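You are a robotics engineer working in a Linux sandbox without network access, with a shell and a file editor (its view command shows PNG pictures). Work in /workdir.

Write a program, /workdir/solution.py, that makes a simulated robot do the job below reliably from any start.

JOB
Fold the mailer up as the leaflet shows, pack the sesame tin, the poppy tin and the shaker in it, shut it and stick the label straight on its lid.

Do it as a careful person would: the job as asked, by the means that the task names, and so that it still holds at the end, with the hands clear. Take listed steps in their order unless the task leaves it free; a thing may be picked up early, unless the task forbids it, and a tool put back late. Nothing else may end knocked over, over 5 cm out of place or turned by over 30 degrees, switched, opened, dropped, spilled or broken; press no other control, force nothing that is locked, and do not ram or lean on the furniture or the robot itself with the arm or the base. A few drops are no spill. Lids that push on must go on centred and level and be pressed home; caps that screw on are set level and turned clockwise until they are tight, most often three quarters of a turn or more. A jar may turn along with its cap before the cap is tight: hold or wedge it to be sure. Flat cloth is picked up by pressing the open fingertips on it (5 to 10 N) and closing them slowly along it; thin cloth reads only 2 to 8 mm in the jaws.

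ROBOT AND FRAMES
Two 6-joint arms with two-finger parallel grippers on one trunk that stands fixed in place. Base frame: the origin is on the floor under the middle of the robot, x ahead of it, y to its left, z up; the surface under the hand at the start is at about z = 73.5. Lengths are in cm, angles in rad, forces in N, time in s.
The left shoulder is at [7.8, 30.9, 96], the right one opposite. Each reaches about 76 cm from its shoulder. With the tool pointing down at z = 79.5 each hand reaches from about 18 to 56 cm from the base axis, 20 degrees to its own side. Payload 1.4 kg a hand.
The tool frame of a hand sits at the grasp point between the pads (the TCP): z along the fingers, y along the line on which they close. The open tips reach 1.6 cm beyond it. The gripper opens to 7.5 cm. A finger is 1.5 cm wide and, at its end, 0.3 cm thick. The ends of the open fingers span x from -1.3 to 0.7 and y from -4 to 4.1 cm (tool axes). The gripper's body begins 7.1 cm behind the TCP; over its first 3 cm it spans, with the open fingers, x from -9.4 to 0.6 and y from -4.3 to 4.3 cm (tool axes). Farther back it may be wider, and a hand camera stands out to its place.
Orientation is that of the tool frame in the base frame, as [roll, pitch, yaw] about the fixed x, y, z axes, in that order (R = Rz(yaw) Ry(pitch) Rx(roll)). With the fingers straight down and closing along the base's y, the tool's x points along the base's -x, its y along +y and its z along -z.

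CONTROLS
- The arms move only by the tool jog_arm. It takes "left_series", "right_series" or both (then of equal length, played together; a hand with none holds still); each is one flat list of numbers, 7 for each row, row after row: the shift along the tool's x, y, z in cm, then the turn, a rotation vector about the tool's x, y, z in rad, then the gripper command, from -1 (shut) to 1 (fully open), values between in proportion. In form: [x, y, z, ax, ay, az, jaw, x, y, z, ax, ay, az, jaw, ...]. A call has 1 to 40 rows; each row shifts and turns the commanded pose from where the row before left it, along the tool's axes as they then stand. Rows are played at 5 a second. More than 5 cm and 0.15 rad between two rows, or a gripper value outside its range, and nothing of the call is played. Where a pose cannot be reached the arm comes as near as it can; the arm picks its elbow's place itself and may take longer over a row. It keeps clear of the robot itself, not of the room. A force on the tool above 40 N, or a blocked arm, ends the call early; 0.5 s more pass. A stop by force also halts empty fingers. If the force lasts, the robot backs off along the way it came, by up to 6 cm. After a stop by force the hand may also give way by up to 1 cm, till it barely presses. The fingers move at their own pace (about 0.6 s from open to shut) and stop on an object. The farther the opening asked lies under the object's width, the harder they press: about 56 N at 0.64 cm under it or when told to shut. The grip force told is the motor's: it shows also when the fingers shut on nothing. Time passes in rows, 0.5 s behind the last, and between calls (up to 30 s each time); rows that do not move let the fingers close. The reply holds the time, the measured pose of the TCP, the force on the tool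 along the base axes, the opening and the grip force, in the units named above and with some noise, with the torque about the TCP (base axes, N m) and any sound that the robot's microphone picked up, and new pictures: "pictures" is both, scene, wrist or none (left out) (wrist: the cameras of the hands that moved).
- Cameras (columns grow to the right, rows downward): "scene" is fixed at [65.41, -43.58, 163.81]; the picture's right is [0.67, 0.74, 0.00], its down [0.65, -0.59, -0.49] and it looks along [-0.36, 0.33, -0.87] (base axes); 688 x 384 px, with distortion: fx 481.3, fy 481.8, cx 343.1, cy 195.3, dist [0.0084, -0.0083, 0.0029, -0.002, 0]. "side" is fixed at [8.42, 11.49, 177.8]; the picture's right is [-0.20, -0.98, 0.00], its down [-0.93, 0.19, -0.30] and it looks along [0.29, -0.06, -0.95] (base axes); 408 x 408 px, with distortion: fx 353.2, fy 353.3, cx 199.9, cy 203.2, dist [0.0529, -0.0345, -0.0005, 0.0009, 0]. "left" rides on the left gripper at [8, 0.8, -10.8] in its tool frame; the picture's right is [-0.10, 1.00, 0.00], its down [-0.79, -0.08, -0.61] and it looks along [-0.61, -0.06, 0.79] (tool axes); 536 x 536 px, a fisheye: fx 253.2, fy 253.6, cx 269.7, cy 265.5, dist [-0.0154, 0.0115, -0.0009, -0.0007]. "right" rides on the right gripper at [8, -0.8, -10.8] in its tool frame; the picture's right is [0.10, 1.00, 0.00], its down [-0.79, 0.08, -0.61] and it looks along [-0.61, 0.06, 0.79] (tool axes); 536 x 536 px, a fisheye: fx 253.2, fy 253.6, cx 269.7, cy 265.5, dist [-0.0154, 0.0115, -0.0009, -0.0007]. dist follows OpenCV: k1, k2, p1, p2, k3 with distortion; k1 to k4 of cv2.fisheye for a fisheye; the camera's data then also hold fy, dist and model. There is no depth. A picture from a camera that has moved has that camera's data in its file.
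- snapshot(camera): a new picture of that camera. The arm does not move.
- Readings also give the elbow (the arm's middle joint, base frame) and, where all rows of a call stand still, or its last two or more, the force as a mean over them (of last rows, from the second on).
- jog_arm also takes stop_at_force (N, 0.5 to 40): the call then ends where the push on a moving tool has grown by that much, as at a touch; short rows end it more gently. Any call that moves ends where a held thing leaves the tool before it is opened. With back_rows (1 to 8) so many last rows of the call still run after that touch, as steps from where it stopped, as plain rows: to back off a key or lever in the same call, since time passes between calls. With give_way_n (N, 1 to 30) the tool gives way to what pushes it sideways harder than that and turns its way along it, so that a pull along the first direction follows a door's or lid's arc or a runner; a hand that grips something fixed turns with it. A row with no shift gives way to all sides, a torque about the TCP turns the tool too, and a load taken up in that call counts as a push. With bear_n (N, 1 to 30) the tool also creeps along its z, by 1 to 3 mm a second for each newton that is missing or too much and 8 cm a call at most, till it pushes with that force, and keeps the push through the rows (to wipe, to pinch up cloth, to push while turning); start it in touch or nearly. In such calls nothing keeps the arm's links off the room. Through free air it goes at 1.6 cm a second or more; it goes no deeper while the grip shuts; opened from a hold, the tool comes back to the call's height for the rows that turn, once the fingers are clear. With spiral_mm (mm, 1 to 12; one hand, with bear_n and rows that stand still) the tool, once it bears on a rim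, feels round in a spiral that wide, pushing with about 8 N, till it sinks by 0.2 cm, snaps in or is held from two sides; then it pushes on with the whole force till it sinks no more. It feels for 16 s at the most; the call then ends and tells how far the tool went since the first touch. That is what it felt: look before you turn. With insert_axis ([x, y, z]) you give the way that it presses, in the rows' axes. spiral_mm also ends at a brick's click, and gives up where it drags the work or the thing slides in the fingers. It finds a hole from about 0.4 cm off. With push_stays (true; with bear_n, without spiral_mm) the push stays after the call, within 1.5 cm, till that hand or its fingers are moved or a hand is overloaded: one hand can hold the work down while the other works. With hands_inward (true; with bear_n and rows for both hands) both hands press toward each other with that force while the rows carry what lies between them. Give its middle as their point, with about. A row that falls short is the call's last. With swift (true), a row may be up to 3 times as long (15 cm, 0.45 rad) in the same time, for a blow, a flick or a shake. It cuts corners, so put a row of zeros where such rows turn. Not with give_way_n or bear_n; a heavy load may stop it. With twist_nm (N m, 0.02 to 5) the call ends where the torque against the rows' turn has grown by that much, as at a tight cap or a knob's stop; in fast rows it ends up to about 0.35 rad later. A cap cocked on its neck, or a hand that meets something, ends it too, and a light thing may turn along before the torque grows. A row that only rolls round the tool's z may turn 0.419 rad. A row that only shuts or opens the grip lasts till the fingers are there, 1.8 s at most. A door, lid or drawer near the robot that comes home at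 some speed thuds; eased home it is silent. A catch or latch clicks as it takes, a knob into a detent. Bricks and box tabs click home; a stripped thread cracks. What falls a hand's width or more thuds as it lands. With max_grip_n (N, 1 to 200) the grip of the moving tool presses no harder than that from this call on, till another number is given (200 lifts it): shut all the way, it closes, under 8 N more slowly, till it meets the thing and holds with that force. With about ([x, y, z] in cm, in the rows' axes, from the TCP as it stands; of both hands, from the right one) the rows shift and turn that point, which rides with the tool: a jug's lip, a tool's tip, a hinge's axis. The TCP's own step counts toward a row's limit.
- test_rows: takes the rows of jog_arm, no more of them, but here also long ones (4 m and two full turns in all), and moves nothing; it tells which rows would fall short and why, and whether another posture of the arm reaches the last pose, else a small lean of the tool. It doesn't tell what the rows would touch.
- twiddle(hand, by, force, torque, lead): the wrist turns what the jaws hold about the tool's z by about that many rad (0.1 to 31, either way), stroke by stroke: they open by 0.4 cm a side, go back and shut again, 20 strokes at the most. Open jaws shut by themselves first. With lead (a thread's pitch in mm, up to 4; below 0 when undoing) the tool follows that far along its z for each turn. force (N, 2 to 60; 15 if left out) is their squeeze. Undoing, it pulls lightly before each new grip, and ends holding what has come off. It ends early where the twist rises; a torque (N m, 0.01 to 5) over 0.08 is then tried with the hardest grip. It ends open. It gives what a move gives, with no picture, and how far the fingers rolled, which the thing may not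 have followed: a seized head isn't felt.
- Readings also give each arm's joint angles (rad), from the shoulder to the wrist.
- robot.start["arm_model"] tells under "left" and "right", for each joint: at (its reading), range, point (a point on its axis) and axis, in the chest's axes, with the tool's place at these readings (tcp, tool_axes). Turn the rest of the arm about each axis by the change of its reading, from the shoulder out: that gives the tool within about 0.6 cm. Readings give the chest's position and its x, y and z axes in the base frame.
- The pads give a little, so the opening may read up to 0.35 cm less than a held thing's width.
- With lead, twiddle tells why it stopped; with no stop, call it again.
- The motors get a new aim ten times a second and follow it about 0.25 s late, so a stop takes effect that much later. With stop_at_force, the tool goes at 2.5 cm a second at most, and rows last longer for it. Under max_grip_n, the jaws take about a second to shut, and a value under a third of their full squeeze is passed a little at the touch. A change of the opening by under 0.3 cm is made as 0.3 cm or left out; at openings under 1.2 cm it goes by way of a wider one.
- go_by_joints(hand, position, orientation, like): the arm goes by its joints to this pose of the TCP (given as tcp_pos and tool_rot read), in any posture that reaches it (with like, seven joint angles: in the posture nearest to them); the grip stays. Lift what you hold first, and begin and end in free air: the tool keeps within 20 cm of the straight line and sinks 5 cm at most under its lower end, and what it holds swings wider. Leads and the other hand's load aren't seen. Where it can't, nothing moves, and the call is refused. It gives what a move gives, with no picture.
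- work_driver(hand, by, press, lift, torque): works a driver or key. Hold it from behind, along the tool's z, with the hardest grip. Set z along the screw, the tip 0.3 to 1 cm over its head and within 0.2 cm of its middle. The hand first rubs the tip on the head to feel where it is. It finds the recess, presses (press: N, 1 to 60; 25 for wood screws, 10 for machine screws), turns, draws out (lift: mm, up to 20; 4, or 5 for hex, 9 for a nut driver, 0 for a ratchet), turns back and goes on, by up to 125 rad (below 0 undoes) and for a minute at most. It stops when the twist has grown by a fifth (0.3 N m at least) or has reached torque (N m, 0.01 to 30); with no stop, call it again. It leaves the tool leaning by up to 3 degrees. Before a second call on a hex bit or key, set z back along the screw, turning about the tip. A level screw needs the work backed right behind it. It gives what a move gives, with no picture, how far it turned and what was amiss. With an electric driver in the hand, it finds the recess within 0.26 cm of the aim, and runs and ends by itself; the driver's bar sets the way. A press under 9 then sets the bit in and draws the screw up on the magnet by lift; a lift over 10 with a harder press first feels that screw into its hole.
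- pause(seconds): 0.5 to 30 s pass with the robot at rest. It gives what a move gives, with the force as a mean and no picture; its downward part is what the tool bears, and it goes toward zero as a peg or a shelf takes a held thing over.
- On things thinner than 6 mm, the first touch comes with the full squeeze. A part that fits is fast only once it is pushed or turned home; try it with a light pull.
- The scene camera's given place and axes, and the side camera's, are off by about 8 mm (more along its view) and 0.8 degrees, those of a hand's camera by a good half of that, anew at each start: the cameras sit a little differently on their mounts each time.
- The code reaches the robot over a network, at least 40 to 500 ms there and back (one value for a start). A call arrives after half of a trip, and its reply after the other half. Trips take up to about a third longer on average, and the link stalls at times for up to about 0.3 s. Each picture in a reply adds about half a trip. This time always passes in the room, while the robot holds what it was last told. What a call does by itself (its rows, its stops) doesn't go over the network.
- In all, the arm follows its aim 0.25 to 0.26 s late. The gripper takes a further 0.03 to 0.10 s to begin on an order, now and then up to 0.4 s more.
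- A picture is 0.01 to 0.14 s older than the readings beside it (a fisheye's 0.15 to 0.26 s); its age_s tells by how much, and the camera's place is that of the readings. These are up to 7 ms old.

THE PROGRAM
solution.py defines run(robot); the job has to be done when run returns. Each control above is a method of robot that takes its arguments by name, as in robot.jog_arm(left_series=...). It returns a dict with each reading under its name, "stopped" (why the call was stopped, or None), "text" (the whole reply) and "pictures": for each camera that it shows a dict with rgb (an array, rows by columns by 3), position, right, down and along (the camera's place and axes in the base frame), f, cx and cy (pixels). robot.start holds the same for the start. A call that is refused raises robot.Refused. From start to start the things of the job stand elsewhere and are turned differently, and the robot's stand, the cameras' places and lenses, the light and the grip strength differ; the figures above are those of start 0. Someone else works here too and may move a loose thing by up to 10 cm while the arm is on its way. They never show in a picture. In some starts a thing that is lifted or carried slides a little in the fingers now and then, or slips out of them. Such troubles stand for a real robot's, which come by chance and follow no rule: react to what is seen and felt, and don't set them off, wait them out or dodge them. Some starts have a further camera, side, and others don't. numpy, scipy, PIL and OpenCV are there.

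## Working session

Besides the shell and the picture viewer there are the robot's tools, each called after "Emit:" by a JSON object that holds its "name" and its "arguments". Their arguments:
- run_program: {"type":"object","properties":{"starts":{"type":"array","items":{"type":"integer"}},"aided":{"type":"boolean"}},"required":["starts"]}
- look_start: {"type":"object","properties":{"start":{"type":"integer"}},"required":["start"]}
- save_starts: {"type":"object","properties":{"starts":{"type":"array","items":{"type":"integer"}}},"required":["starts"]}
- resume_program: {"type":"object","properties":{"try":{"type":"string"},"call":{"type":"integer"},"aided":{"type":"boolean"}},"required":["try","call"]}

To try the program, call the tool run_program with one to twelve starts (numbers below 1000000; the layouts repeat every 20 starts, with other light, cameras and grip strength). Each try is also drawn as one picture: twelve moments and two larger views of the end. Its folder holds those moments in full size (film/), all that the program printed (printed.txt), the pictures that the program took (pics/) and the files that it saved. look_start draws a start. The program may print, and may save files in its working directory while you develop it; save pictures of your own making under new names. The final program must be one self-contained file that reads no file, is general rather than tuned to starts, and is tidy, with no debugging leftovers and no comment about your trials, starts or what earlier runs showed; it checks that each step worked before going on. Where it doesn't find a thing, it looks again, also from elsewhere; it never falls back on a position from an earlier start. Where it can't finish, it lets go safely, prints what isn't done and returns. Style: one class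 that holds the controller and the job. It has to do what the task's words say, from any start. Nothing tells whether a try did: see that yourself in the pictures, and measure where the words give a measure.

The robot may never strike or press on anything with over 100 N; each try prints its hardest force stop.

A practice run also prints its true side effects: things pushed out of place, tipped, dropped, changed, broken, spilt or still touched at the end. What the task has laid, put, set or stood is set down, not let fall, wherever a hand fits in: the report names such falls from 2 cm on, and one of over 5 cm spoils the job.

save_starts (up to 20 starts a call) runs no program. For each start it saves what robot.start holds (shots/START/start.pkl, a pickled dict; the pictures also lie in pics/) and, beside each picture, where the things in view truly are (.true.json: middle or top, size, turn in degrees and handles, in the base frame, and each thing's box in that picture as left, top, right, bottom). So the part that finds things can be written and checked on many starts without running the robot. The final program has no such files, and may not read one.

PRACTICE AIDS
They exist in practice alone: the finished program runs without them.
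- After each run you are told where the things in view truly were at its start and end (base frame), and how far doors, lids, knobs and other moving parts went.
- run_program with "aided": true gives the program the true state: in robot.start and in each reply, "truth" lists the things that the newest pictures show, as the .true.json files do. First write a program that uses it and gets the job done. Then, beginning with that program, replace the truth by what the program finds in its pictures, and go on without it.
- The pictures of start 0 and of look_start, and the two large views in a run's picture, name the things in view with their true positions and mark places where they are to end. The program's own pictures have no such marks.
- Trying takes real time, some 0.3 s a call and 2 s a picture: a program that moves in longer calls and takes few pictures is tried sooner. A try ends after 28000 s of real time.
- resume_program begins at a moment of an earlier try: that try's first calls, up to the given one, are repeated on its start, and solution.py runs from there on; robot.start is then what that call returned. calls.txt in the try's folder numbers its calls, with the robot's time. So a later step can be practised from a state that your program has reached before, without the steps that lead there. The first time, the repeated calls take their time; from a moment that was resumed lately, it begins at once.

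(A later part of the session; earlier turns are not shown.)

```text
truly, parts that move: mailer right outer wall turns from 90 (shut) to 0 (open) degrees: 0 at the start, 0 to 90.4 on the way, 89.6 at the end; mailer back wall turns from 90 (shut) to 0 (open) degrees: -0 at the start, -0.1 to 92.4 on the way, 91 at the end; mailer front wall turns from 90 (shut) to 0 (open) degrees: 0 at the start, 0 to 153.8 on the way, 89.4 at the end; mailer right back ear turns from 90 (shut) to 0 (open) degrees: 0 at the start, 0 to 91.4 on the way, 89.5 at the end; mailer right front ear turns from 90 (shut) to 0 (open) degrees: -0 at the start, -45.7 to 172.1 on the way, 89.5 at the end; mailer right wall top turns from 90 (shut) to 0 (open) degrees: 0 at the start, 0 to 85.9 on the way, 83.7 at the end; mailer right inner wall turns from 90 (shut) to 0 (open) degrees: 0 at the start, 0 to 110.6 on the way, 95.5 at the end; mailer lid turns from 90 (shut) to 0 (open) degrees: -0 at the start, -0.6 to 91.4 on the way, 91.3 at the end

start 146: the program ran to its end; ended at 772 s after 164 calls; force stops 0; side effects: none; picture: runs/074_start146/film.png
truly, at the start (base frame, cm): mailer middle [22.5, 0.3, 73.6], turned -87.0 degrees; sesame tin middle [51.1, 24.9, 74.7], turned 3.0 degrees; mailer inside top [22.9, 0.3, 73.8], turned -87.0 degrees; poppy tin middle [40.0, 24.0, 74.7], turned 164.0 degrees; shaker middle [36.6, 38.8, 75.2], turned 117.0 degrees; label middle [32.5, -34.8, 81.0], turned -61.0 degrees; mailer back wall middle [31.0, 0.7, 73.6], turned to -0.0 degrees (shut 90.0, open 0.0); mailer right back ear middle [31.6, -12.2, 73.6], turned to 0.0 degrees (shut 90.0, open 0.0); mailer right outer wall middle [23.2, -13.4, 73.6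], turned to 0.0 degrees (shut 90.0, open 0.0); mailer right wall top middle [23.4, -16.7, 73.6], turned to 0.0 degrees (shut 90.0, open 0.0); mailer lid middle [39.4, 1.2, 73.6], turned to -0.0 degrees (shut 90.0, open 0.0); mailer front wall middle [14.0, -0.2, 73.6], turned to -0.0 degrees (shut 90.0, open 0.0); mailer right lid wing middle [40.1, -10.6, 73.6], turned to 0.0 degrees (shut 90.0, open 0.0); mailer right front ear middle [14.8, -13.1, 73.6], turned to -0.0 degrees (shut 90.0, open 0.0); mailer right inner wall middle [23.5, -19.8, 73.6], turned to 0.0 degrees (shut 90.0, open 0.0); mailer left back ear middle [30.2, 13.7, 73.6], turned to 0.0 degrees (shut 90.0, open 0.0)
truly, at the end (base frame, cm): mailer middle [44.6, 5.3, 73.6], turned -63.0 degrees; sesame tin middle [48.2, 0.8, 75.0], turned -47.0 degrees; mailer inside top [44.9, 5.5, 73.8], turned -63.0 degrees; poppy tin middle [45.6, 6.2, 75.0], turned 109.0 degrees; label middle [47.4, 3.7, 79.5], turned -63.0 degrees; mailer left wall top middle [39.9, 14.7, 79.5], turned to 80.7 degrees (shut 90.0, open 0.0); mailer left back ear middle [42.6, 16.1, 76.4], turned to 89.5 degrees (shut 90.0, open 0.0); mailer left outer wall middle [39.7, 15.0, 76.6], turned to 89.6 degrees (shut 90.0, open 0.0); mailer left inner wall middle [40.0, 14.3, 76.7], turned to 98.5 degrees (shut 90.0, open 0.0); mailer right front ear middle [46.5, -5.5, 76.4], turned to 89.8 degrees (shut 90.0, open 0.0); mailer right wall top middle [49.3, -4.1, 79.5], turned to 82.8 degrees (shut 90.0, open 0.0); mailer left lid wing middle [40.5, 13.5, 77.1], turned to 103.1 degrees (shut 90.0, open 0.0); mailer right outer wall middle [49.5, -4.4, 76.6], turned to 89.6 degrees (shut 90.0, open 0.0); mailer right inner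 wall middle [49.1, -3.8, 76.7], turned to 96.4 degrees (shut 90.0, open 0.0); mailer front wall middle [39.5, 2.7, 76.5], turned to 89.4 degrees (shut 90.0, open 0.0); mailer tuck flap middle [39.8, 2.9, 76.4], turned to 88.1 degrees (shut 90.0, open 0.0)
truly, parts that move: mailer back wall turns from 90 (shut) to 0 (open) degrees: -0 at the start, -0 to 92.4 on the way, 91 at the end; mailer right back ear turns from 90 (shut) to 0 (open) degrees: 0 at the start, 0 to 91.5 on the way, 89.5 at the end; mailer right outer wall turns from 90 (shut) to 0 (open) degrees: 0 at the start, 0 to 90.1 on the way, 89.6 at the end; mailer right wall top turns from 90 (shut) to 0 (open) degrees: 0 at the start, 0 to 90.2 on the way, 82.8 at the end; mailer lid turns from 90 (shut) to 0 (open) degrees: -0 at the start, -0.5 to 91.5 on the way, 91.4 at the end; mailer front wall turns from 90 (shut) to 0 (open) degrees: -0 at the start, -0 to 152.9 on the way, 89.4 at the end; mailer right lid wing turns from 90 (shut) to 0 (open) degrees: 0 at the start, 0 to 172 on the way, 100.2 at the end; mailer right front ear turns from 90 (shut) to 0 (open) degrees: -0 at the start, -42.5 to 172.1 on the way, 89.8 at the end
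While trying to pack the sesame tin: the sesame tin has moved

start 147: the program ran to its end; ended at 910 s after 164 calls; force stops 0; side effects: none; picture: runs/074_start147/film.png
truly, at the start (base frame, cm): mailer middle [28.1, -4.4, 73.6], turned -114.0 degrees; sesame tin middle [63.5, 10.9, 74.7], turned 111.0 degrees; mailer inside top [28.4, -4.5, 73.8], turned -114.0 degrees; poppy tin middle [34.5, 29.2, 74.7], turned 3.0 degrees; shaker middle [50.5, 25.4, 75.2], turned 52.0 degrees; label middle [47.5, -36.8, 81.0], turned -83.0 degrees; mailer back wall middle [35.9, -7.8, 73.6], turned to -0.0 degrees (shut 90.0, open 0.0); mailer right back ear middle [30.6, -19.6, 73.6], turned to 0.0 degrees (shut 90.0, open 0.0); mailer right outer wall middle [22.6, -17.0, 73.6], turned to 0.0 degrees (shut 90.0, open 0.0); mailer lid middle [43.6, -11.1, 73.6], turned to -0.0 degrees (shut 90.0, open 0.0); mailer right lid wing middle [38.9, -22.0, 73.6], turned to 0.0 degrees (shut 90.0, open 0.0); mailer right wall top middle [21.3, -19.9, 73.6], turned to 0.0 degrees (shut 90.0, open 0.0); mailer front wall middle [20.2, -1.0, 73.6], turned to 0.0 degrees (shut 90.0, open 0.0); mailer left inner wall middle [36.1, 14.1, 73.6], turned to 0.0 degrees (shut 90.0, open 0.0); mailer left wall top middle [34.9, 11.2, 73.6], turned to 0.0 degrees (shut 90.0, open 0.0); mailer right front ear middle [15.2, -12.9, 73.6], turned to -0.0 degrees (shut 90.0, open 0.0)
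truly, at the end (base frame, cm): mailer middle [43.9, 5.5, 73.6], turned -63.0 degrees; sesame tin middle [47.6, 1.1, 75.0], turned 67.0 degrees; mailer inside top [44.3, 5.7, 73.8], turned -63.0 degrees; poppy tin middle [44.8, 6.5, 75.0], turned -58.0 degrees; shaker middle [41.9, 11.7, 75.5], turned -3.0 degrees; label middle [45.2, 3.5, 79.4], turned -62.0 degrees; mailer left wall top middle [39.1, 14.8, 79.5], turned to 82.5 degrees (shut 90.0, open 0.0); mailer left back ear middle [41.8, 16.2, 76.4], turned to 89.5 degrees (shut 90.0, open 0.0); mailer left outer wall middle [38.9, 15.1, 76.6], turned to 89.6 degrees (shut 90.0, open 0.0); mailer left inner wall middle [39.3, 14.5, 76.7], turned to 96.7 degrees (shut 90.0, open 0.0); mailer left lid wing middle [39.7, 13.8, 77.1], turned to 100.7 degrees (shut 90.0, open 0.0); mailer right front ear middle [46.0, -5.3, 76.4], turned to 89.6 degrees (shut 90.0, open 0.0); mailer right wall top middle [48.8, -3.8, 79.5], turned to 83.8 degrees (shut 90.0, open 0.0); mailer left front ear middle [36.3, 13.3, 76.4], turned to 89.5 degrees (shut 90.0, open 0.0); mailer right outer wall middle [48.9, -4.1, 76.6], turned to 89.6 degrees (shut 90.0, open 0.0); mailer right inner wall middle [48.6, -3.5, 76.7], turned to 95.4 degrees (shut 90.0, open 0.0)
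truly, parts that move: mailer back wall turns from 90 (shut) to 0 (open) degrees: -0 at the start, -0 to 92.4 on the way, 91.1 at the end; mailer right back ear turns from 90 (shut) to 0 (open) degrees: 0 at the start, 0 to 92.3 on the way, 89.5 at the end; mailer right outer wall turns from 90 (shut) to 0 (open) degrees: 0 at the start, 0 to 90.4 on the way, 89.6 at the end; mailer lid turns from 90 (shut) to 0 (open) degrees: -0 at the start, -0.5 to 91.4 on the way, 91.3 at the end; mailer right lid wing turns from 90 (shut) to 0 (open) degrees: 0 at the start, 0 to 172 on the way, 100.9 at the end; mailer right wall top turns from 90 (shut) to 0 (open) degrees: 0 at the start, 0 to 87.6 on the way, 83.8 at the end; mailer front wall turns from 90 (shut) to 0 (open) degrees: 0 at the start, 0 to 154.3 on the way, 89.3 at the end; mailer left inner wall turns from 90 (shut) to 0 (open) degrees: 0 at the start, 0 to 108.1 on the way, 96.7 at the end

start 148: the program ran to its end; ended at 744 s after 155 calls; force stops 0; side effects: none; picture: runs/074_start148/film.png
truly, at the start (base frame, cm): mailer middle [32.3, 1.7, 73.6], turned -110.0 degrees; sesame tin middle [34.6, 33.0, 74.7], turned 116.0 degrees; mailer inside top [32.7, 1.6, 73.8], turned -110.0 degrees; poppy tin middle [53.1, 24.3, 74.7], turned -133.0 degrees; shaker middle [46.4, 34.4, 75.2], turned 132.0 degrees; label middle [42.8, -35.0, 81.0], turned -120.0 degrees; mailer right outer wall middle [27.6, -11.2, 73.6], turned to 0.0 degrees (shut 90.0, open 0.0); mailer right back ear middle [35.8, -13.4, 73.6], turned to 0.0 degrees (shut 90.0, open 0.0); mailer right wall top middle [26.5, -14.3, 73.6], turned to 0.0 degrees (shut 90.0, open 0.0); mailer right inner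 wall middle [25.4, -17.2, 73.6], turned to 0.0 degrees (shut 90.0, open 0.0); mailer back wall middle [40.3, -1.2, 73.6], turned to -0.0 degrees (shut 90.0, open 0.0); mailer right front ear middle [19.9, -7.6, 73.6], turned to -0.0 degrees (shut 90.0, open 0.0); mailer right lid wing middle [44.3, -15.3, 73.6], turned to 0.0 degrees (shut 90.0, open 0.0); mailer front wall middle [24.3, 4.6, 73.6], turned to 0.0 degrees (shut 90.0, open 0.0); mailer lid middle [48.2, -4.1, 73.6], turned to -0.0 degrees (shut 90.0, open 0.0); mailer tuck flap middle [55.8, -6.9, 73.6], turned to -0.0 degrees (shut 90.0, open 0.0)
truly, at the end (base frame, cm): mailer middle [44.5, 4.6, 73.6], turned -63.0 degrees; sesame tin middle [48.8, -0.5, 75.0], turned 46.0 degrees; mailer inside top [44.8, 4.8, 73.8], turned -63.0 degrees; poppy tin middle [45.8, 4.8, 75.0], turned 170.0 degrees; shaker middle [42.6, 10.1, 75.5], turned 63.0 degrees; label middle [45.5, 2.6, 79.4], turned -63.0 degrees; mailer left wall top middle [39.7, 14.0, 79.5], turned to 82.5 degrees (shut 90.0, open 0.0); mailer right front ear middle [46.4, -6.2, 76.4], turned to 89.5 degrees (shut 90.0, open 0.0); mailer left back ear middle [42.5, 15.4, 76.4], turned to 89.5 degrees (shut 90.0, open 0.0); mailer right wall top middle [49.2, -4.7, 79.5], turned to 83.2 degrees (shut 90.0, open 0.0); mailer left outer wall middle [39.5, 14.3, 76.6], turned to 89.6 degrees (shut 90.0, open 0.0); mailer left inner wall middle [39.9, 13.7, 76.7], turned to 96.7 degrees (shut 90.0, open 0.0); mailer left lid wing middle [40.3, 12.9, 77.1], turned to 103.1 degrees (shut 90.0, open 0.0); mailer right outer wall middle [49.4, -5.0, 76.6], turned to 89.6 degrees (shut 90.0, open 0.0); mailer right inner wall middle [49.1, -4.4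, 76.7], turned to 96.1 degrees (shut 90.0, open 0.0); mailer left front ear middle [36.8, 12.6, 76.4], turned to 89.5 degrees (shut 90.0, open 0.0)
truly, parts that move: mailer right outer wall turns from 90 (shut) to 0 (open) degrees: 0 at the start, 0 to 90 on the way, 89.6 at the end; mailer right back ear turns from 90 (shut) to 0 (open) degrees: 0 at the start, 0 to 91.5 on the way, 89.5 at the end; mailer right wall top turns from 90 (shut) to 0 (open) degrees: 0 at the start, 0 to 88.8 on the way, 83.2 at the end; mailer right inner wall turns from 90 (shut) to 0 (open) degrees: 0 at the start, 0 to 109.4 on the way, 96.1 at the end; mailer back wall turns from 90 (shut) to 0 (open) degrees: -0 at the start, -0 to 91.3 on the way, 91.1 at the end; mailer right front ear turns from 90 (shut) to 0 (open) degrees: -0 at the start, -43.5 to 172.1 on the way, 89.5 at the end; mailer right lid wing turns from 90 (shut) to 0 (open) degrees: 0 at the start, 0 to 172 on the way, 93.6 at the end; mailer front wall turns from 90 (shut) to 0 (open) degrees: 0 at the start, 0 to 153.2 on the way, 89.3 at the end

start 149: the program ran to its end; ended at 750 s after 158 calls; force stops 0; side effects: none; picture: runs/074_start149/film.png
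truly, at the start (base frame, cm): mailer middle [29.0, -1.5, 73.6], turned -127.0 degrees; sesame tin middle [36.8, 38.8, 74.7], turned 52.0 degrees; mailer inside top [29.3, -1.8, 73.8], turned -127.0 degrees; poppy tin middle [51.8, 8.1, 74.7], turned 168.0 degrees; shaker middle [46.5, 31.3, 75.2], turned -143.0 degrees; label middle [33.7, -39.5, 81.0], turned -91.0 degrees; mailer left inner wall middle [41.1, 14.6, 73.6], turned to 0.0 degrees (shut 90.0, open 0.0); mailer left wall top middle [39.2, 12.0, 73.6], turned to 0.0 degrees (shut 90.0, open 0.0); mailer left front ear middle [30.1, 13.9, 73.6], turned to -0.0 degrees (shut 90.0, open 0.0); mailer left outer wall middle [37.3, 9.4, 73.6], turned to 0.0 degrees (shut 90.0, open 0.0); mailer left back ear middle [43.5, 3.7, 73.6], turned to 0.0 degrees (shut 90.0, open 0.0); mailer right outer wall middle [20.7, -12.5, 73.6], turned to 0.0 degrees (shut 90.0, open 0.0); mailer front wall middle [22.2, 3.6, 73.6], turned to 0.0 degrees (shut 90.0, open 0.0); mailer back wall middle [35.8, -6.7, 73.6], turned to -0.0 degrees (shut 90.0, open 0.0); mailer right front ear middle [14.4, -6.8, 73.6], turned to -0.0 degrees (shut 90.0, open 0.0); mailer right back ear middle [27.8, -17.0, 73.6], turned to 0.0 degrees (shut 90.0, open 0.0)
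truly, at the end (base frame, cm): mailer middle [44.4, 5.4, 73.6], turned -62.0 degrees; sesame tin middle [48.5, 0.4, 75.0], turned -25.0 degrees; mailer inside top [44.7, 5.6, 73.8], turned -62.0 degrees; poppy tin middle [45.7, 5.4, 75.0], turned 129.0 degrees; shaker middle [42.1, 10.9, 75.5], turned 152.0 degrees; label middle [45.3, 3.1, 79.4], turned -62.0 degrees; mailer left wall top middle [39.5, 14.7, 79.5], turned to 83.4 degrees (shut 90.0, open 0.0); mailer left back ear middle [42.2, 16.2, 76.4], turned to 89.5 degrees (shut 90.0, open 0.0); mailer left outer wall middle [39.3, 15.0, 76.6], turned to 89.6 degrees (shut 90.0, open 0.0); mailer left inner wall middle [39.6, 14.4, 76.7], turned to 95.8 degrees (shut 90.0, open 0.0); mailer right front ear middle [46.5, -5.3, 76.4], turned to 89.6 degrees (shut 90.0, open 0.0); mailer left lid wing middle [40.1, 13.6, 77.1], turned to 103.1 degrees (shut 90.0, open 0.0); mailer right wall top middle [49.3, -3.9, 79.5], turned to 83.4 degrees (shut 90.0, open 0.0); mailer left front ear middle [36.7, 13.2, 76.4], turned to 89.5 degrees (shut 90.0, open 0.0); mailer right outer wall middle [49.5, -4.1, 76.6], turned to 89.6 degrees (shut 90.0, open 0.0); mailer right lid wing middle [48.9, -2.9, 77.1], turned to 95.8 degrees (shut 90.0, open 0.0)
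truly, parts that move: mailer left inner wall turns from 90 (shut) to 0 (open) degrees: 0 at the start, 0 to 109.3 on the way, 95.8 at the end; mailer left wall top turns from 90 (shut) to 0 (open) degrees: 0 at the start, 0 to 84.1 on the way, 83.4 at the end; mailer left front ear turns from 90 (shut) to 0 (open) degrees: -0 at the start, -51.6 to 172.1 on the way, 89.5 at the end; mailer left outer wall turns from 90 (shut) to 0 (open) degrees: 0 at the start, 0 to 90.4 on the way, 89.6 at the end; mailer left back ear turns from 90 (shut) to 0 (open) degrees: 0 at the start, 0 to 91.3 on the way, 89.5 at the end; mailer right outer wall turns from 90 (shut) to 0 (open) degrees: 0 at the start, 0 to 90 on the way, 89.6 at the end; mailer front wall turns from 90 (shut) to 0 (open) degrees: 0 at the start, 0 to 155.6 on the way, 89.4 at the end; mailer back wall turns from 90 (shut) to 0 (open) degrees: -0 at the start, -0 to 91.3 on the way, 91 at the end

start 150: the program ran to its end; ended at 790 s after 161 calls; force stops 1, the hardest at 40 N; side effects: none; picture: runs/074_start150/film.png
truly, at the start (base frame, cm): mailer middle [35.1, -11.0, 73.6], turned -76.0 degrees; sesame tin middle [51.0, 29.3, 74.7], turned -170.0 degrees; mailer inside top [35.5, -10.9, 73.8], turned -76.0 degrees; poppy tin middle [57.1, 15.7, 74.7], turned 38.0 degrees; shaker middle [40.4, 22.3, 75.2], turned -137.0 degrees; label middle [35.4, -40.6, 81.0], turned -105.0 degrees; mailer left inner wall middle [30.2, 8.6, 73.6], turned to 0.0 degrees (shut 90.0, open 0.0); mailer left wall top middle [31.0, 5.5, 73.6], turned to 0.0 degrees (shut 90.0, open 0.0); mailer left outer wall middle [31.7, 2.4, 73.6], turned to 0.0 degrees (shut 90.0, open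 0.0); mailer right outer wall middle [38.5, -24.3, 73.6], turned to 0.0 degrees (shut 90.0, open 0.0); mailer front wall middle [26.8, -13.1, 73.6], turned to 0.0 degrees (shut 90.0, open 0.0); mailer right front ear middle [30.1, -25.6, 73.6], turned to -0.0 degrees (shut 90.0, open 0.0); mailer left back ear middle [40.1, 3.7, 73.6], turned to 0.0 degrees (shut 90.0, open 0.0); mailer right wall top middle [39.3, -27.4, 73.6], turned to 0.0 degrees (shut 90.0, open 0.0); mailer back wall middle [43.4, -8.9, 73.6], turned to -0.0 degrees (shut 90.0, open 0.0); mailer right back ear middle [46.5, -21.5, 73.6], turned to 0.0 degrees (shut 90.0, open 0.0)
truly, at the end (base frame, cm): mailer middle [44.1, 5.6, 73.6], turned -64.0 degrees; sesame tin middle [48.0, 0.4, 75.0], turned 127.0 degrees; poppy tin middle [45.0, 6.5, 75.0], turned -9.0 degrees; label middle [45.5, 4.2, 79.4], turned -64.0 degrees; mailer left wall top middle [39.4, 15.0, 79.5], turned to 79.7 degrees (shut 90.0, open 0.0); mailer left back ear middle [42.2, 16.4, 76.4], turned to 89.5 degrees (shut 90.0, open 0.0); mailer left outer wall middle [39.3, 15.3, 76.6], turned to 89.6 degrees (shut 90.0, open 0.0); mailer right front ear middle [45.9, -5.3, 76.4], turned to 89.6 degrees (shut 90.0, open 0.0); mailer right wall top middle [48.8, -3.9, 79.5], turned to 83.2 degrees (shut 90.0, open 0.0); mailer left inner wall middle [39.6, 14.7, 76.7], turned to 99.4 degrees (shut 90.0, open 0.0); mailer left lid wing middle [40.1, 13.9, 77.1], turned to 103.2 degrees (shut 90.0, open 0.0); mailer left front ear middle [36.6, 13.6, 76.4], turned to 89.7 degrees (shut 90.0, open 0.0); mailer right outer wall middle [48.9, -4.2, 76.6], turned to 89.6 degrees (shut 90.0, open 0.0); mailer right lid wing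 middle [48.4, -2.9, 77.1], turned to 96.1 degrees (shut 90.0, open 0.0); mailer right inner wall middle [48.6, -3.5, 76.7], turned to 96.1 degrees (shut 90.0, open 0.0); mailer front wall middle [39.0, 3.0, 76.5], turned to 89.4 degrees (shut 90.0, open 0.0)
truly, parts that move: mailer left inner wall turns from 90 (shut) to 0 (open) degrees: 0 at the start, 0 to 112.6 on the way, 99.4 at the end; mailer left wall top turns from 90 (shut) to 0 (open) degrees: 0 at the start, 0 to 83.8 on the way, 79.7 at the end; mailer left outer wall turns from 90 (shut) to 0 (open) degrees: 0 at the start, -1.3 to 90.4 on the way, 89.6 at the end; mailer right outer wall turns from 90 (shut) to 0 (open) degrees: 0 at the start, 0 to 90.4 on the way, 89.6 at the end; mailer front wall turns from 90 (shut) to 0 (open) degrees: 0 at the start, 0 to 154.9 on the way, 89.4 at the end; mailer right front ear turns from 90 (shut) to 0 (open) degrees: -0 at the start, -49.2 to 172.1 on the way, 89.6 at the end; mailer left back ear turns from 90 (shut) to 0 (open) degrees: 0 at the start, 0 to 93.8 on the way, 89.5 at the end; mailer right wall top turns from 90 (shut) to 0 (open) degrees: 0 at the start, 0 to 83.6 on the way, 83.2 at the end
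While trying to shut the lid: stopped in row 14 (right hand): the force on the tool passed its limit at 40 N (the readings are from after the stop); the commanded pose is now the measured one

start 151: the program ran to its end; ended at 929 s after 193 calls; force stops 0; side effects: none; picture: runs/074_start151/film.png
truly, at the start (base frame, cm): mailer middle [24.5, 4.5, 73.6], turned -80.0 degrees; sesame tin middle [56.9, 20.2, 74.7], turned 72.0 degrees; mailer inside top [24.9, 4.5, 73.8], turned -80.0 degrees; poppy tin middle [43.6, 28.6, 74.7], turned 134.0 degrees; shaker middle [30.5, 40.1, 75.2], turned -170.0 degrees; label middle [38.5, -21.4, 81.0], turned -128.0 degrees; mailer right outer wall middle [26.8, -9.1, 73.6], turned to 0.0 degrees (shut 90.0, open 0.0); mailer left back ear middle [30.6, 18.7, 73.6], turned to 0.0 degrees (shut 90.0, open 0.0); mailer right back ear middle [34.9, -6.9, 73.6], turned to 0.0 degrees (shut 90.0, open 0.0); mailer right wall top middle [27.3, -12.3, 73.6], turned to 0.0 degrees (shut 90.0, open 0.0); mailer left inner wall middle [21.1, 24.4, 73.6], turned to 0.0 degrees (shut 90.0, open 0.0); mailer left wall top middle [21.6, 21.2, 73.6], turned to 0.0 degrees (shut 90.0, open 0.0); mailer back wall middle [32.9, 5.9, 73.6], turned to -0.0 degrees (shut 90.0, open 0.0); mailer left outer wall middle [22.2, 18.0, 73.6], turned to 0.0 degrees (shut 90.0, open 0.0); mailer right front ear middle [18.3, -9.7, 73.6], turned to -0.0 degrees (shut 90.0, open 0.0); mailer left lid wing middle [39.3, 19.0, 73.6], turned to 0.0 degrees (shut 90.0, open 0.0)
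truly, at the end (base frame, cm): mailer middle [44.5, 5.4, 73.6], turned -63.0 degrees; sesame tin middle [48.3, 0.6, 75.0], turned 20.0 degrees; mailer inside top [44.9, 5.6, 73.8], turned -63.0 degrees; poppy tin middle [45.6, 6.1, 75.0], turned 73.0 degrees; shaker middle [42.3, 10.7, 75.5], turned 68.0 degrees; label middle [45.5, 3.1, 79.4], turned -63.0 degrees; mailer left wall top middle [39.8, 14.8, 79.5], turned to 82.4 degrees (shut 90.0, open 0.0); label feeder middle [41.5, -23.7, 77.2], turned -128.0 degrees; mailer left back ear middle [42.6, 16.2, 76.4], turned to 89.5 degrees (shut 90.0, open 0.0); mailer left outer wall middle [39.7, 15.1, 76.6], turned to 89.6 degrees (shut 90.0, open 0.0); mailer right front ear middle [46.4, -5.5, 76.4], turned to 89.5 degrees (shut 90.0, open 0.0); mailer left inner wall middle [40.0, 14.4, 76.7], turned to 96.8 degrees (shut 90.0, open 0.0); mailer right wall top middle [49.2, -4.0, 79.5], turned to 83.7 degrees (shut 90.0, open 0.0); mailer left lid wing middle [40.4, 13.6, 77.1], turned to 103.2 degrees (shut 90.0, open 0.0); mailer left front ear middle [37.0, 13.3, 76.4], turned to 89.8 degrees (shut 90.0, open 0.0); mailer right outer wall middle [49.4, -4.3, 76.6], turned to 89.6 degrees (shut 90.0, open 0.0)
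truly, parts that move: mailer right outer wall turns from 90 (shut) to 0 (open) degrees: 0 at the start, 0 to 89.9 on the way, 89.6 at the end; mailer left back ear turns from 90 (shut) to 0 (open) degrees: 0 at the start, 0 to 91.4 on the way, 89.5 at the end; mailer right back ear turns from 90 (shut) to 0 (open) degrees: 0 at the start, 0 to 92 on the way, 89.5 at the end; mailer right wall top turns from 90 (shut) to 0 (open) degrees: 0 at the start, 0 to 88.9 on the way, 83.7 at the end; mailer left inner wall turns from 90 (shut) to 0 (open) degrees: 0 at the start, 0 to 109.9 on the way, 96.8 at the end; mailer left wall top turns from 90 (shut) to 0 (open) degrees: 0 at the start, 0 to 82.8 on the way, 82.4 at the end; mailer back wall turns from 90 (shut) to 0 (open) degrees: -0 at the start, -0 to 92.4 on the way, 91.1 at the end; mailer left outer wall turns from 90 (shut) to 0 (open) degrees: 0 at the start, 0 to 90 on the way, 89.6 at the end
While trying to set the shaker aside: the shaker has moved
While trying to raise the walls: a pose was out of reach
While trying to raise the walls: the mailer doesn't lie as it should
While trying to raise the walls: a pose was out of reach
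While trying to raise the walls: the mailer doesn't lie as it should

start 152: the program ran to its end; ended at 850 s after 166 calls; force stops 0; side effects: none; picture: runs/074_start152/film.png
truly, at the start (base frame, cm): mailer middle [32.6, -5.9, 73.6], turned -124.0 degrees; sesame tin middle [39.4, 32.4, 74.7], turned -75.0 degrees; mailer inside top [33.0, -6.1, 73.8], turned -124.0 degrees; poppy tin middle [51.9, 33.0, 74.7], turned 64.0 degrees; shaker middle [50.1, 16.4, 75.2], turned 139.0 degrees; label middle [50.9, -33.4, 81.0], turned -121.0 degrees; mailer back wall middle [39.8, -10.6, 73.6], turned to -0.0 degrees (shut 90.0, open 0.0); mailer front wall middle [25.5, -1.2, 73.6], turned to 0.0 degrees (shut 90.0, open 0.0); mailer right outer wall middle [25.0, -17.3, 73.6], turned to 0.0 degrees (shut 90.0, open 0.0); mailer right back ear middle [32.5, -21.3, 73.6], turned to 0.0 degrees (shut 90.0, open 0.0); mailer right front ear middle [18.5, -12.0, 73.6], turned to -0.0 degrees (shut 90.0, open 0.0); mailer left front ear middle [32.8, 9.6, 73.6], turned to -0.0 degrees (shut 90.0, open 0.0); mailer left inner wall middle [43.8, 10.9, 73.6], turned to 0.0 degrees (shut 90.0, open 0.0); mailer right wall top middle [23.2, -20.0, 73.6], turned to 0.0 degrees (shut 90.0, open 0.0); mailer left outer wall middle [40.3, 5.6, 73.6], turned to 0.0 degrees (shut 90.0, open 0.0); mailer lid middle [46.8, -15.2, 73.6], turned to -0.0 degrees (shut 90.0, open 0.0)
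truly, at the end (base frame, cm): mailer middle [44.4, 5.2, 73.6], turned -63.0 degrees; sesame tin middle [48.2, 0.3, 75.0], turned -145.0 degrees; mailer inside top [44.8, 5.3, 73.8], turned -63.0 degrees; poppy tin middle [45.2, 5.4, 75.0], turned -5.0 degrees; label middle [45.3, 3.0, 79.4], turned -64.0 degrees; mailer left wall top middle [39.7, 14.6, 79.5], turned to 83.3 degrees (shut 90.0, open 0.0); mailer left back ear middle [42.5, 16.0, 76.4], turned to 89.5 degrees (shut 90.0, open 0.0); mailer left outer wall middle [39.5, 14.9, 76.6], turned to 89.6 degrees (shut 90.0, open 0.0); mailer right front ear middle [46.2, -5.7, 76.4], turned to 89.7 degrees (shut 90.0, open 0.0); mailer right wall top middle [49.1, -4.2, 79.5], turned to 83.0 degrees (shut 90.0, open 0.0); mailer left inner wall middle [39.9, 14.2, 76.7], turned to 95.9 degrees (shut 90.0, open 0.0); mailer left lid wing middle [40.3, 13.4, 77.1], turned to 103.2 degrees (shut 90.0, open 0.0); mailer left front ear middle [36.8, 13.1, 76.4], turned to 89.6 degrees (shut 90.0, open 0.0); mailer right outer wall middle [49.3, -4.5, 76.6], turned to 89.6 degrees (shut 90.0, open 0.0); mailer right inner wall middle [48.9, -3.9, 76.7], turned to 96.3 degrees (shut 90.0, open 0.0); mailer right lid wing middle [48.6, -3.2, 77.1], turned to 100.0 degrees (shut 90.0, open 0.0)
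truly, parts that move: mailer back wall turns from 90 (shut) to 0 (open) degrees: -0 at the start, -0.1 to 91.3 on the way, 91.1 at the end; mailer front wall turns from 90 (shut) to 0 (open) degrees: 0 at the start, 0 to 152.9 on the way, 89.3 at the end; mailer right outer wall turns from 90 (shut) to 0 (open) degrees: 0 at the start, 0 to 90 on the way, 89.6 at the end; mailer right back ear turns from 90 (shut) to 0 (open) degrees: 0 at the start, 0 to 91.3 on the way, 89.5 at the end; mailer right front ear turns from 90 (shut) to 0 (open) degrees: -0 at the start, -42.5 to 172.1 on the way, 89.7 at the end; mailer left front ear turns from 90 (shut) to 0 (open) degrees: -0 at the start, -42.5 to 172.1 on the way, 89.6 at the end; mailer left inner wall turns from 90 (shut) to 0 (open) degrees: 0 at the start, 0 to 109.9 on the way, 95.9 at the end; mailer right wall top turns from 90 (shut) to 0 (open) degrees: 0 at the start, 0 to 87.9 on the way, 83 at the end
While trying to crease the lid: a wing didn't fold

start 154: the program ran to its end; ended at 756 s after 158 calls; force stops 0; side effects: none; picture: runs/074_start154/film.png
truly, at the start (base frame, cm): mailer middle [24.1, 1.3, 73.6], turned -102.0 degrees; sesame tin middle [39.5, 25.3, 74.7], turned -103.0 degrees; mailer inside top [24.5, 1.2, 73.8], turned -102.0 degrees; poppy tin middle [42.7, 34.9, 74.7], turned 168.0 degrees; shaker middle [55.3, 33.0, 75.2], turned -76.0 degrees; label middle [36.8, -28.6, 81.0], turned -123.0 degrees; mailer back wall middle [32.5, -0.5, 73.6], turned to -0.0 degrees (shut 90.0, open 0.0); mailer right back ear middle [29.7, -13.2, 73.6], turned to 0.0 degrees (shut 90.0, open 0.0); mailer right outer wall middle [21.3, -12.2, 73.6],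 turned to 0.0 degrees (shut 90.0, open 0.0); mailer left inner wall middle [28.2, 21.0, 73.6], turned to 0.0 degrees (shut 90.0, open 0.0); mailer left wall top middle [27.5, 17.9, 73.6], turned to 0.0 degrees (shut 90.0, open 0.0); mailer right wall top middle [20.6, -15.4, 73.6], turned to 0.0 degrees (shut 90.0, open 0.0); mailer lid middle [40.7, -2.2, 73.6], turned to -0.0 degrees (shut 90.0, open 0.0); mailer front wall middle [15.7, 3.0, 73.6], turned to -0.0 degrees (shut 90.0, open 0.0); mailer right lid wing middle [38.4, -13.8, 73.6], turned to 0.0 degrees (shut 90.0, open 0.0); mailer left back ear middle [35.0, 12.3, 73.6], turned to 0.0 degrees (shut 90.0, open 0.0)
truly, at the end (base frame, cm): mailer middle [44.7, 5.5, 73.6], turned -62.0 degrees; sesame tin middle [48.5, 1.4, 75.0], turned -155.0 degrees; poppy tin middle [45.6, 6.6, 75.0], turned 98.0 degrees; shaker middle [42.4, 11.3, 75.5], turned -144.0 degrees; label middle [46.7, 3.7, 79.4], turned -63.0 degrees; mailer left wall top middle [39.8, 14.9, 79.5], turned to 81.9 degrees (shut 90.0, open 0.0); mailer left back ear middle [42.6, 16.3, 76.4], turned to 89.5 degrees (shut 90.0, open 0.0); mailer left outer wall middle [39.6, 15.2, 76.6], turned to 89.6 degrees (shut 90.0, open 0.0); mailer left inner wall middle [40.0, 14.5, 76.7], turned to 97.3 degrees (shut 90.0, open 0.0); mailer right front ear middle [46.7, -5.2, 76.4], turned to 89.7 degrees (shut 90.0, open 0.0); mailer right wall top middle [49.5, -3.8, 79.5], turned to 82.3 degrees (shut 90.0, open 0.0); mailer left lid wing middle [40.4, 13.7, 77.1], turned to 103.2 degrees (shut 90.0, open 0.0); mailer left front ear middle [37.0, 13.4, 76.4], turned to 89.6 degrees (shut 90.0, open 0.0); mailer right outer wall middle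 [49.7, -4.1, 76.6], turned to 89.6 degrees (shut 90.0, open 0.0); mailer right inner wall middle [49.4, -3.5, 76.7], turned to 96.9 degrees (shut 90.0, open 0.0); mailer right lid wing middle [49.0, -2.7, 77.1], turned to 100.6 degrees (shut 90.0, open 0.0)
truly, parts that move: mailer back wall turns from 90 (shut) to 0 (open) degrees: -0 at the start, -0 to 92.4 on the way, 91 at the end; mailer right back ear turns from 90 (shut) to 0 (open) degrees: 0 at the start, 0 to 92.2 on the way, 89.5 at the end; mailer right outer wall turns from 90 (shut) to 0 (open) degrees: 0 at the start, 0 to 90 on the way, 89.6 at the end; mailer left inner wall turns from 90 (shut) to 0 (open) degrees: 0 at the start, 0 to 109.3 on the way, 97.3 at the end; mailer left wall top turns from 90 (shut) to 0 (open) degrees: 0 at the start, 0 to 84.9 on the way, 81.9 at the end; mailer right wall top turns from 90 (shut) to 0 (open) degrees: 0 at the start, 0 to 88.3 on the way, 82.3 at the end; mailer lid turns from 90 (shut) to 0 (open) degrees: -0 at the start, -0.6 to 91.4 on the way, 91.4 at the end; mailer front wall turns from 90 (shut) to 0 (open) degrees: -0 at the start, -0 to 148.1 on the way, 89.4 at the end

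start 155: the program ran to its end; ended at 788 s after 160 calls; force stops 0; side effects: none; picture: runs/074_start155/film.png
truly, at the start (base frame, cm): mailer middle [35.4, 6.1, 73.6], turned -102.0 degrees; sesame tin middle [48.6, 30.6, 74.7], turned 19.0 degrees; mailer inside top [35.8, 6.1, 73.8], turned -102.0 degrees; poppy tin middle [61.1, 30.6, 74.7], turned 165.0 degrees; shaker middle [65.7, 39.2, 75.2], turned -172.0 degrees; label middle [59.0, -25.9, 81.0], turned -83.0 degrees; mailer right front ear middle [24.4, -4.7, 73.6], turned to -0.0 degrees (shut 90.0, open 0.0); mailer right outer wall middle [32.4, -7.3, 73.6], turned to 0.0 degrees (shut 90.0, open 0.0); mailer right wall top middle [31.7, -10.4, 73.6], turned to 0.0 degrees (shut 90.0, open 0.0); mailer right inner wall middle [31.0, -13.5, 73.6], turned to 0.0 degrees (shut 90.0, open 0.0); mailer front wall middle [27.0, 8.0, 73.6], turned to 0.0 degrees (shut 90.0, open 0.0); mailer right back ear middle [40.8, -8.3, 73.6], turned to 0.0 degrees (shut 90.0, open 0.0); mailer back wall middle [43.7, 4.3, 73.6], turned to -0.0 degrees (shut 90.0, open 0.0); mailer right lid wing middle [49.5, -9.1, 73.6], turned to 0.0 degrees (shut 90.0, open 0.0); mailer left front ear middle [29.9, 20.6, 73.6], turned to -0.0 degrees (shut 90.0, open 0.0); mailer left outer wall middle [38.3, 19.6, 73.6], turned to 0.0 degrees (shut 90.0, open 0.0)
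truly, at the end (base frame, cm): mailer middle [43.9, 4.9, 73.6], turned -62.0 degrees; sesame tin middle [48.0, 0.3, 75.0], turned -43.0 degrees; mailer inside top [44.2, 5.1, 73.8], turned -62.0 degrees; poppy tin middle [45.1, 5.7, 75.0], turned 103.0 degrees; shaker middle [41.8, 10.2, 75.5], turned 118.0 degrees; label middle [45.2, 3.2, 79.4], turned -62.0 degrees; mailer left wall top middle [39.0, 14.2, 79.5], turned to 81.4 degrees (shut 90.0, open 0.0); mailer left back ear middle [41.8, 15.7, 76.4], turned to 89.5 degrees (shut 90.0, open 0.0); mailer right front ear middle [46.0, -5.9, 76.4], turned to 89.7 degrees (shut 90.0, open 0.0); mailer right wall top middle [48.8, -4.4, 79.5], turned to 83.0 degrees (shut 90.0, open 0.0); mailer left outer wall middle [38.8, 14.5, 76.6], turned to 89.6 degrees (shut 90.0, open 0.0); mailer left inner wall middle [39.2, 13.9, 76.7], turned to 97.8 degrees (shut 90.0, open 0.0); mailer left lid wing middle [39.7, 13.1, 77.1], turned to 103.1 degrees (shut 90.0, open 0.0); mailer right outer wall middle [48.9, -4.7, 76.6], turned to 89.6 degrees (shut 90.0, open 0.0); mailer right inner wall middle [48.6, -4.1, 76.7], turned to 96.3 degrees (shut 90.0, open 0.0); mailer right lid wing middle [48.3, -3.4, 77.1], turned to 98.9 degrees (shut 90.0, open 0.0)
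truly, parts that move: mailer right front ear turns from 90 (shut) to 0 (open) degrees: -0 at the start, -47 to 172.1 on the way, 89.7 at the end; mailer right outer wall turns from 90 (shut) to 0 (open) degrees: 0 at the start, 0 to 90.4 on the way, 89.6 at the end; mailer right wall top turns from 90 (shut) to 0 (open) degrees: 0 at the start, 0 to 83.2 on the way, 83 at the end; mailer right inner wall turns from 90 (shut) to 0 (open) degrees: 0 at the start, 0 to 110.8 on the way, 96.3 at the end; mailer front wall turns from 90 (shut) to 0 (open) degrees: 0 at the start, 0 to 154.2 on the way, 89.4 at the end; mailer right back ear turns from 90 (shut) to 0 (open) degrees: 0 at the start, 0 to 91.2 on the way, 89.5 at the end; mailer back wall turns from 90 (shut) to 0 (open) degrees: -0 at the start, -0 to 91.3 on the way, 91 at the end; mailer right lid wing turns from 90 (shut) to 0 (open) degrees: 0 at the start, 0 to 172 on the way, 98.9 at the end
While trying to set the shaker aside: the shaker has moved
```

```bash
cd /workdir/dev
f(){ sed 's/ [ps][a-z]*=([^)]*)//g' | cut -c1-220; }; ./sh.py 074:146,144,154,148 15-15 | f | grep -v '^==' | sed 's/| S[0-9].*//' | grep -E '####|label'; ./sh.py 074:143 9-9 | f | head -14
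```

```text
#### 074_start146
155 search | SEE label [32.8 -34.6 28.9] (32.5, -34.8, 81.0, 29.0, 0)
156 take_label label=(35.3,-33.7,84.1,28,43)
157 take_label label=(35,-33.8,86.8,28,49)
158 confirm label=(48.8,4.9,85.1,27,50) 
159 act le[.3 -.4 .7]w0.0 re[.4 0 .8]w0.0 label=(47.7,4.1,80.4,27,2)
160 act le[.3 -.5 .8]w0.0 rw1.5 label=(47.4,3.9,79.5,27,2)
162 act le[.4 -.3 .7]w0.0 rw1.5 label=(47.4,3.7,79.5,27,2)
#### 074_start144
144 search TF=88 | SEE label [34.6 -31.4 26.6] (34.9, -31.7, 81.0, 27.0, 0)
145 take_label label=(36.2,-31.2,84.5,26,49)
146 take_label label=(36.1,-31,87.6,26,49)
147 confirm label=(47.8,4.6,85.7,28,50) 
148 act le[-.2 -.2 .7]w0.0 label=(46.8,3.9,80.4,28,2)
149 act le[0 -.3 .8]w0.0 rw1.5 label=(46.4,3.6,79.5,28,2)
151 act le[0 -.2 .7]w0.0 rw1.5 M=(44.3,5.3,28,0) label=(46.6,3.5,79.5,28,2)
#### 074_start154
149 search TF=88 | SEE label [36.8 -29 -32.8] (36.8, -28.6, 81.0, -33.0, 0)
150 take_label label=(38.2,-29.4,84.5,-33,50)
151 take_label label=(38.1,-29.6,87.4,-33,50)
152 confirm label=(48.1,4.9,85.8,28,51) 
153 act le[.3 -.3 .6]w0.0 label=(47,4,80.4,27,2)
154 act le[.1 -.4 .7]w0.0 rw1.5 M=(44.6,5.6,27,0) label=(46.7,3.8,79.5,27,2)
#### 074_start148
146 search | SEE label [42.8 -35.3 -30.2] (42.8, -35.0, 81.0, -30.0, 0)
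147 take_label label=(43.9,-35.3,85.1,-29,50)
148 take_label label=(43.9,-35.4,88.2,-29,50)
149 confirm label=(46.8,4.6,86.3,28,50) 
150 act le[1.8 -.6 .9]w0.0 re[.9 0 1.5]w0.0 M=(44.6,5.6,28,0) TF=101 label=(46.2,3.9,81.7,28,16)
151 act le[1.4 -1.3 1.6]w0.0 rw1.5 M=(44.3,5.4,28,0) label=(45.5,3.5,81.2,27,15)
152 act rw1.5 L=91 M=(44.3,4.8,27,0) RLW=94 TF=88 label=(45.3,2.8,79.4,27,2)
153 act le[.1 -.5 .8]w0.0 rw1.5 M=(44.5,4.6,27,0) label=(45.5,2.6,79.4,27,2)
#### 074_start143
== 9 roll the left side wall call 75 t 361 727 | P[42 6 0]
76 confirm | S428 .96 [.2 .1 .3]
77 hold_front rw0.2 M=(36,4.4,-8,0)
78 act M=(41.7,6,1,0) | S479 .97 [.1 -.1 -.8] | P[41.8 5.9 .2]
79 confirm | S417 .89 [.1 0 -.6]
80 confirm re[.1 .7 0]w0.2 BW=88 M=(42.1,6.2,2,0) | S333 .82 [0 .3 -.6] BW=91~0/88
81 seat_tabs LBE=103 LIW=6 LOW=11 LWT=146 M=(42,6,1,0)
82 seat_tabs le[.5 -.1 .6]w0.2 LBE=92 LFE=92 LIW=10 LOW=5 LWT=86 M=(42,6.2,1,0)
FAIL roll the left side wall the side wall didn't roll over
83 let_go M=(41.6,6.2,0,0)
84 act | S568 .96 [.2 0 .1] BW=44~1/88? FW=71~1/89? LOW=4~1/5 LWT=50~6/86 LIW=47~6/10 | P[41.8 6.2 .1]
85 confirm BW=44 FW=87 | S428 .86 [.2 0 .1]
86 hold_front lw0.2 FW=90 M=(41.8,6.2,0,0)
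```

```bash
cd /workdir/dev; f(){ sed 's/ [ps][a-z]*=([^)]*)//g; s/the force on the tool passed its limit at 40 N[^[]*/40N /' | cut -c1-230; }; ./sh.py 074:141,150 14-14 | f | head -44; ./sh.py 074:151 4-4 | f | grep -E 'SHORT|FAIL|==|P\[' | head; ./sh.py 074:146 15-15 | head -2 | cut -c1-60
```

```text
#### 074_start141
== 14 shut the lid call 141 t 705 1461 | P[42.5 4.9 2.8]
142 confirm L=35 | S354 .95 [.1 -.1 -.1]
143 tuck_flap L=46 M=(42.7,5,4,0) TF=80
144 tuck_flap TF=94
145 tuck_flap re[.5 -.2 -.2]w4.0 TF=110
146 tuck_flap re[-.2 -.4 -.6]w3.8 L=50 TF=116
147 tuck_flap re[.9 -.1 1.5]w3.9 L=66 M=(43.4,5.3,3,0)
148 shut le[.8 .2 .1]w0.0 re[1.6 .3 1.1]w5.5 TF=104
149 act !! stopped in row 14 (right hand): 40N [-.1, .8, -.5] [.6, .1, -.7] le[-1.2 -14 -7.5]w0.0 re[4.2 20 -11.3] L=91 LLW=100 M=(43,4.7,4,0) TF=88 poppyt
FAIL shut the lid stopped in row 14 (right hand): 40N 
150 let_go re[-.9 -.3 -.3] M=(42.6,4.7,4,0)
151 act re[-.7 -.2 -.5] | S435 .97 [0 -.1 0] L=82~1/91? TF=88~1/88?
#### 074_start150
== 14 shut the lid call 139 t 665 1434 | P[40 6.1 -.9]
140 confirm L=34 | S446 .99 [0 -.2 0]
141 tuck_flap re[.6 -.1 0]w4.3 L=47 M=(40.5,6.2,-1,0) TF=75
142 tuck_flap re[.6 -.2 -.2]w4.3 TF=89
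143 tuck_flap re[.7 -.3 0]w4.3 TF=105
144 tuck_flap re[0 -.4 -.5]w3.8 L=51 M=(40.5,6,0,0) TF=116
145 tuck_flap re[.6 -.4 .9]w3.9 L=71
146 shut re[1.3 -.2 .6]w5.5 L=69 TF=103
147 act !! stopped in row 14 (right hand): 40N [1.1, -.6, -.9] [.1, -.6, -1.0] le[-1.6 -14.1 -7.3]w0.0 re[3.7 19.4 -11.4] L=91 M=(40.2,5.7,0,0) RLW=96 TF=8
FAIL shut the lid stopped in row 14 (right hand): 40N 
148 let_go re[-.8 -.5 -.2] M=(39.6,5.7,0,0)
149 act re[-.6 -.3 -.3] | S480 .97 [.1 0 -.3] L=85~1/91 TF=86~1/88?
== 4 raise the walls call 44 t 173 398 | P[32.5 10 -3]
46 act M=(32.2,10.2,-1,0) | S549 .99 [.1 0 0] | P[32.3 10.2 -1]
51 bend_front_wall !! right hand SHORT: row 25 (row 25: the arm would meet the other arm; short by .6 cm and .0 rad) re[-.5 .1 -1.2]w6.2 BW=50 M=(34.7,10.2,-2,59)
FAIL raise the walls a pose was out of reach
FAIL raise the walls the mailer doesn't lie as it should
57 act | S490 .97 [.1 0 .6] BW=23~1/49? FW=-2~3/1? tilt=0~1/? L=4~2/8? | P[33 10 -4.5]
59 act M=(33.4,10.1,-4,0) | S489 .98 [0 0 .6] | P[32.5 9.5 -3]
61 act M=(32.7,9.6,-3,0) | S494 .97 [.1 0 -.1] | P[32.8 9.6 -3.1]
66 bend_front_wall !! right hand SHORT: row 25 (row 25: the arm would meet the other arm; short by 1.2 cm and .0 rad) re[-2.1 -.1 -2.4]w6.0 BW=57 M=(35.4,9.4,-3,54)
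FAIL raise the walls a pose was out of reach
#### 074_start146
== 15 stick the label on call 152 t 684 1532 | P[44 6 30] | 
```

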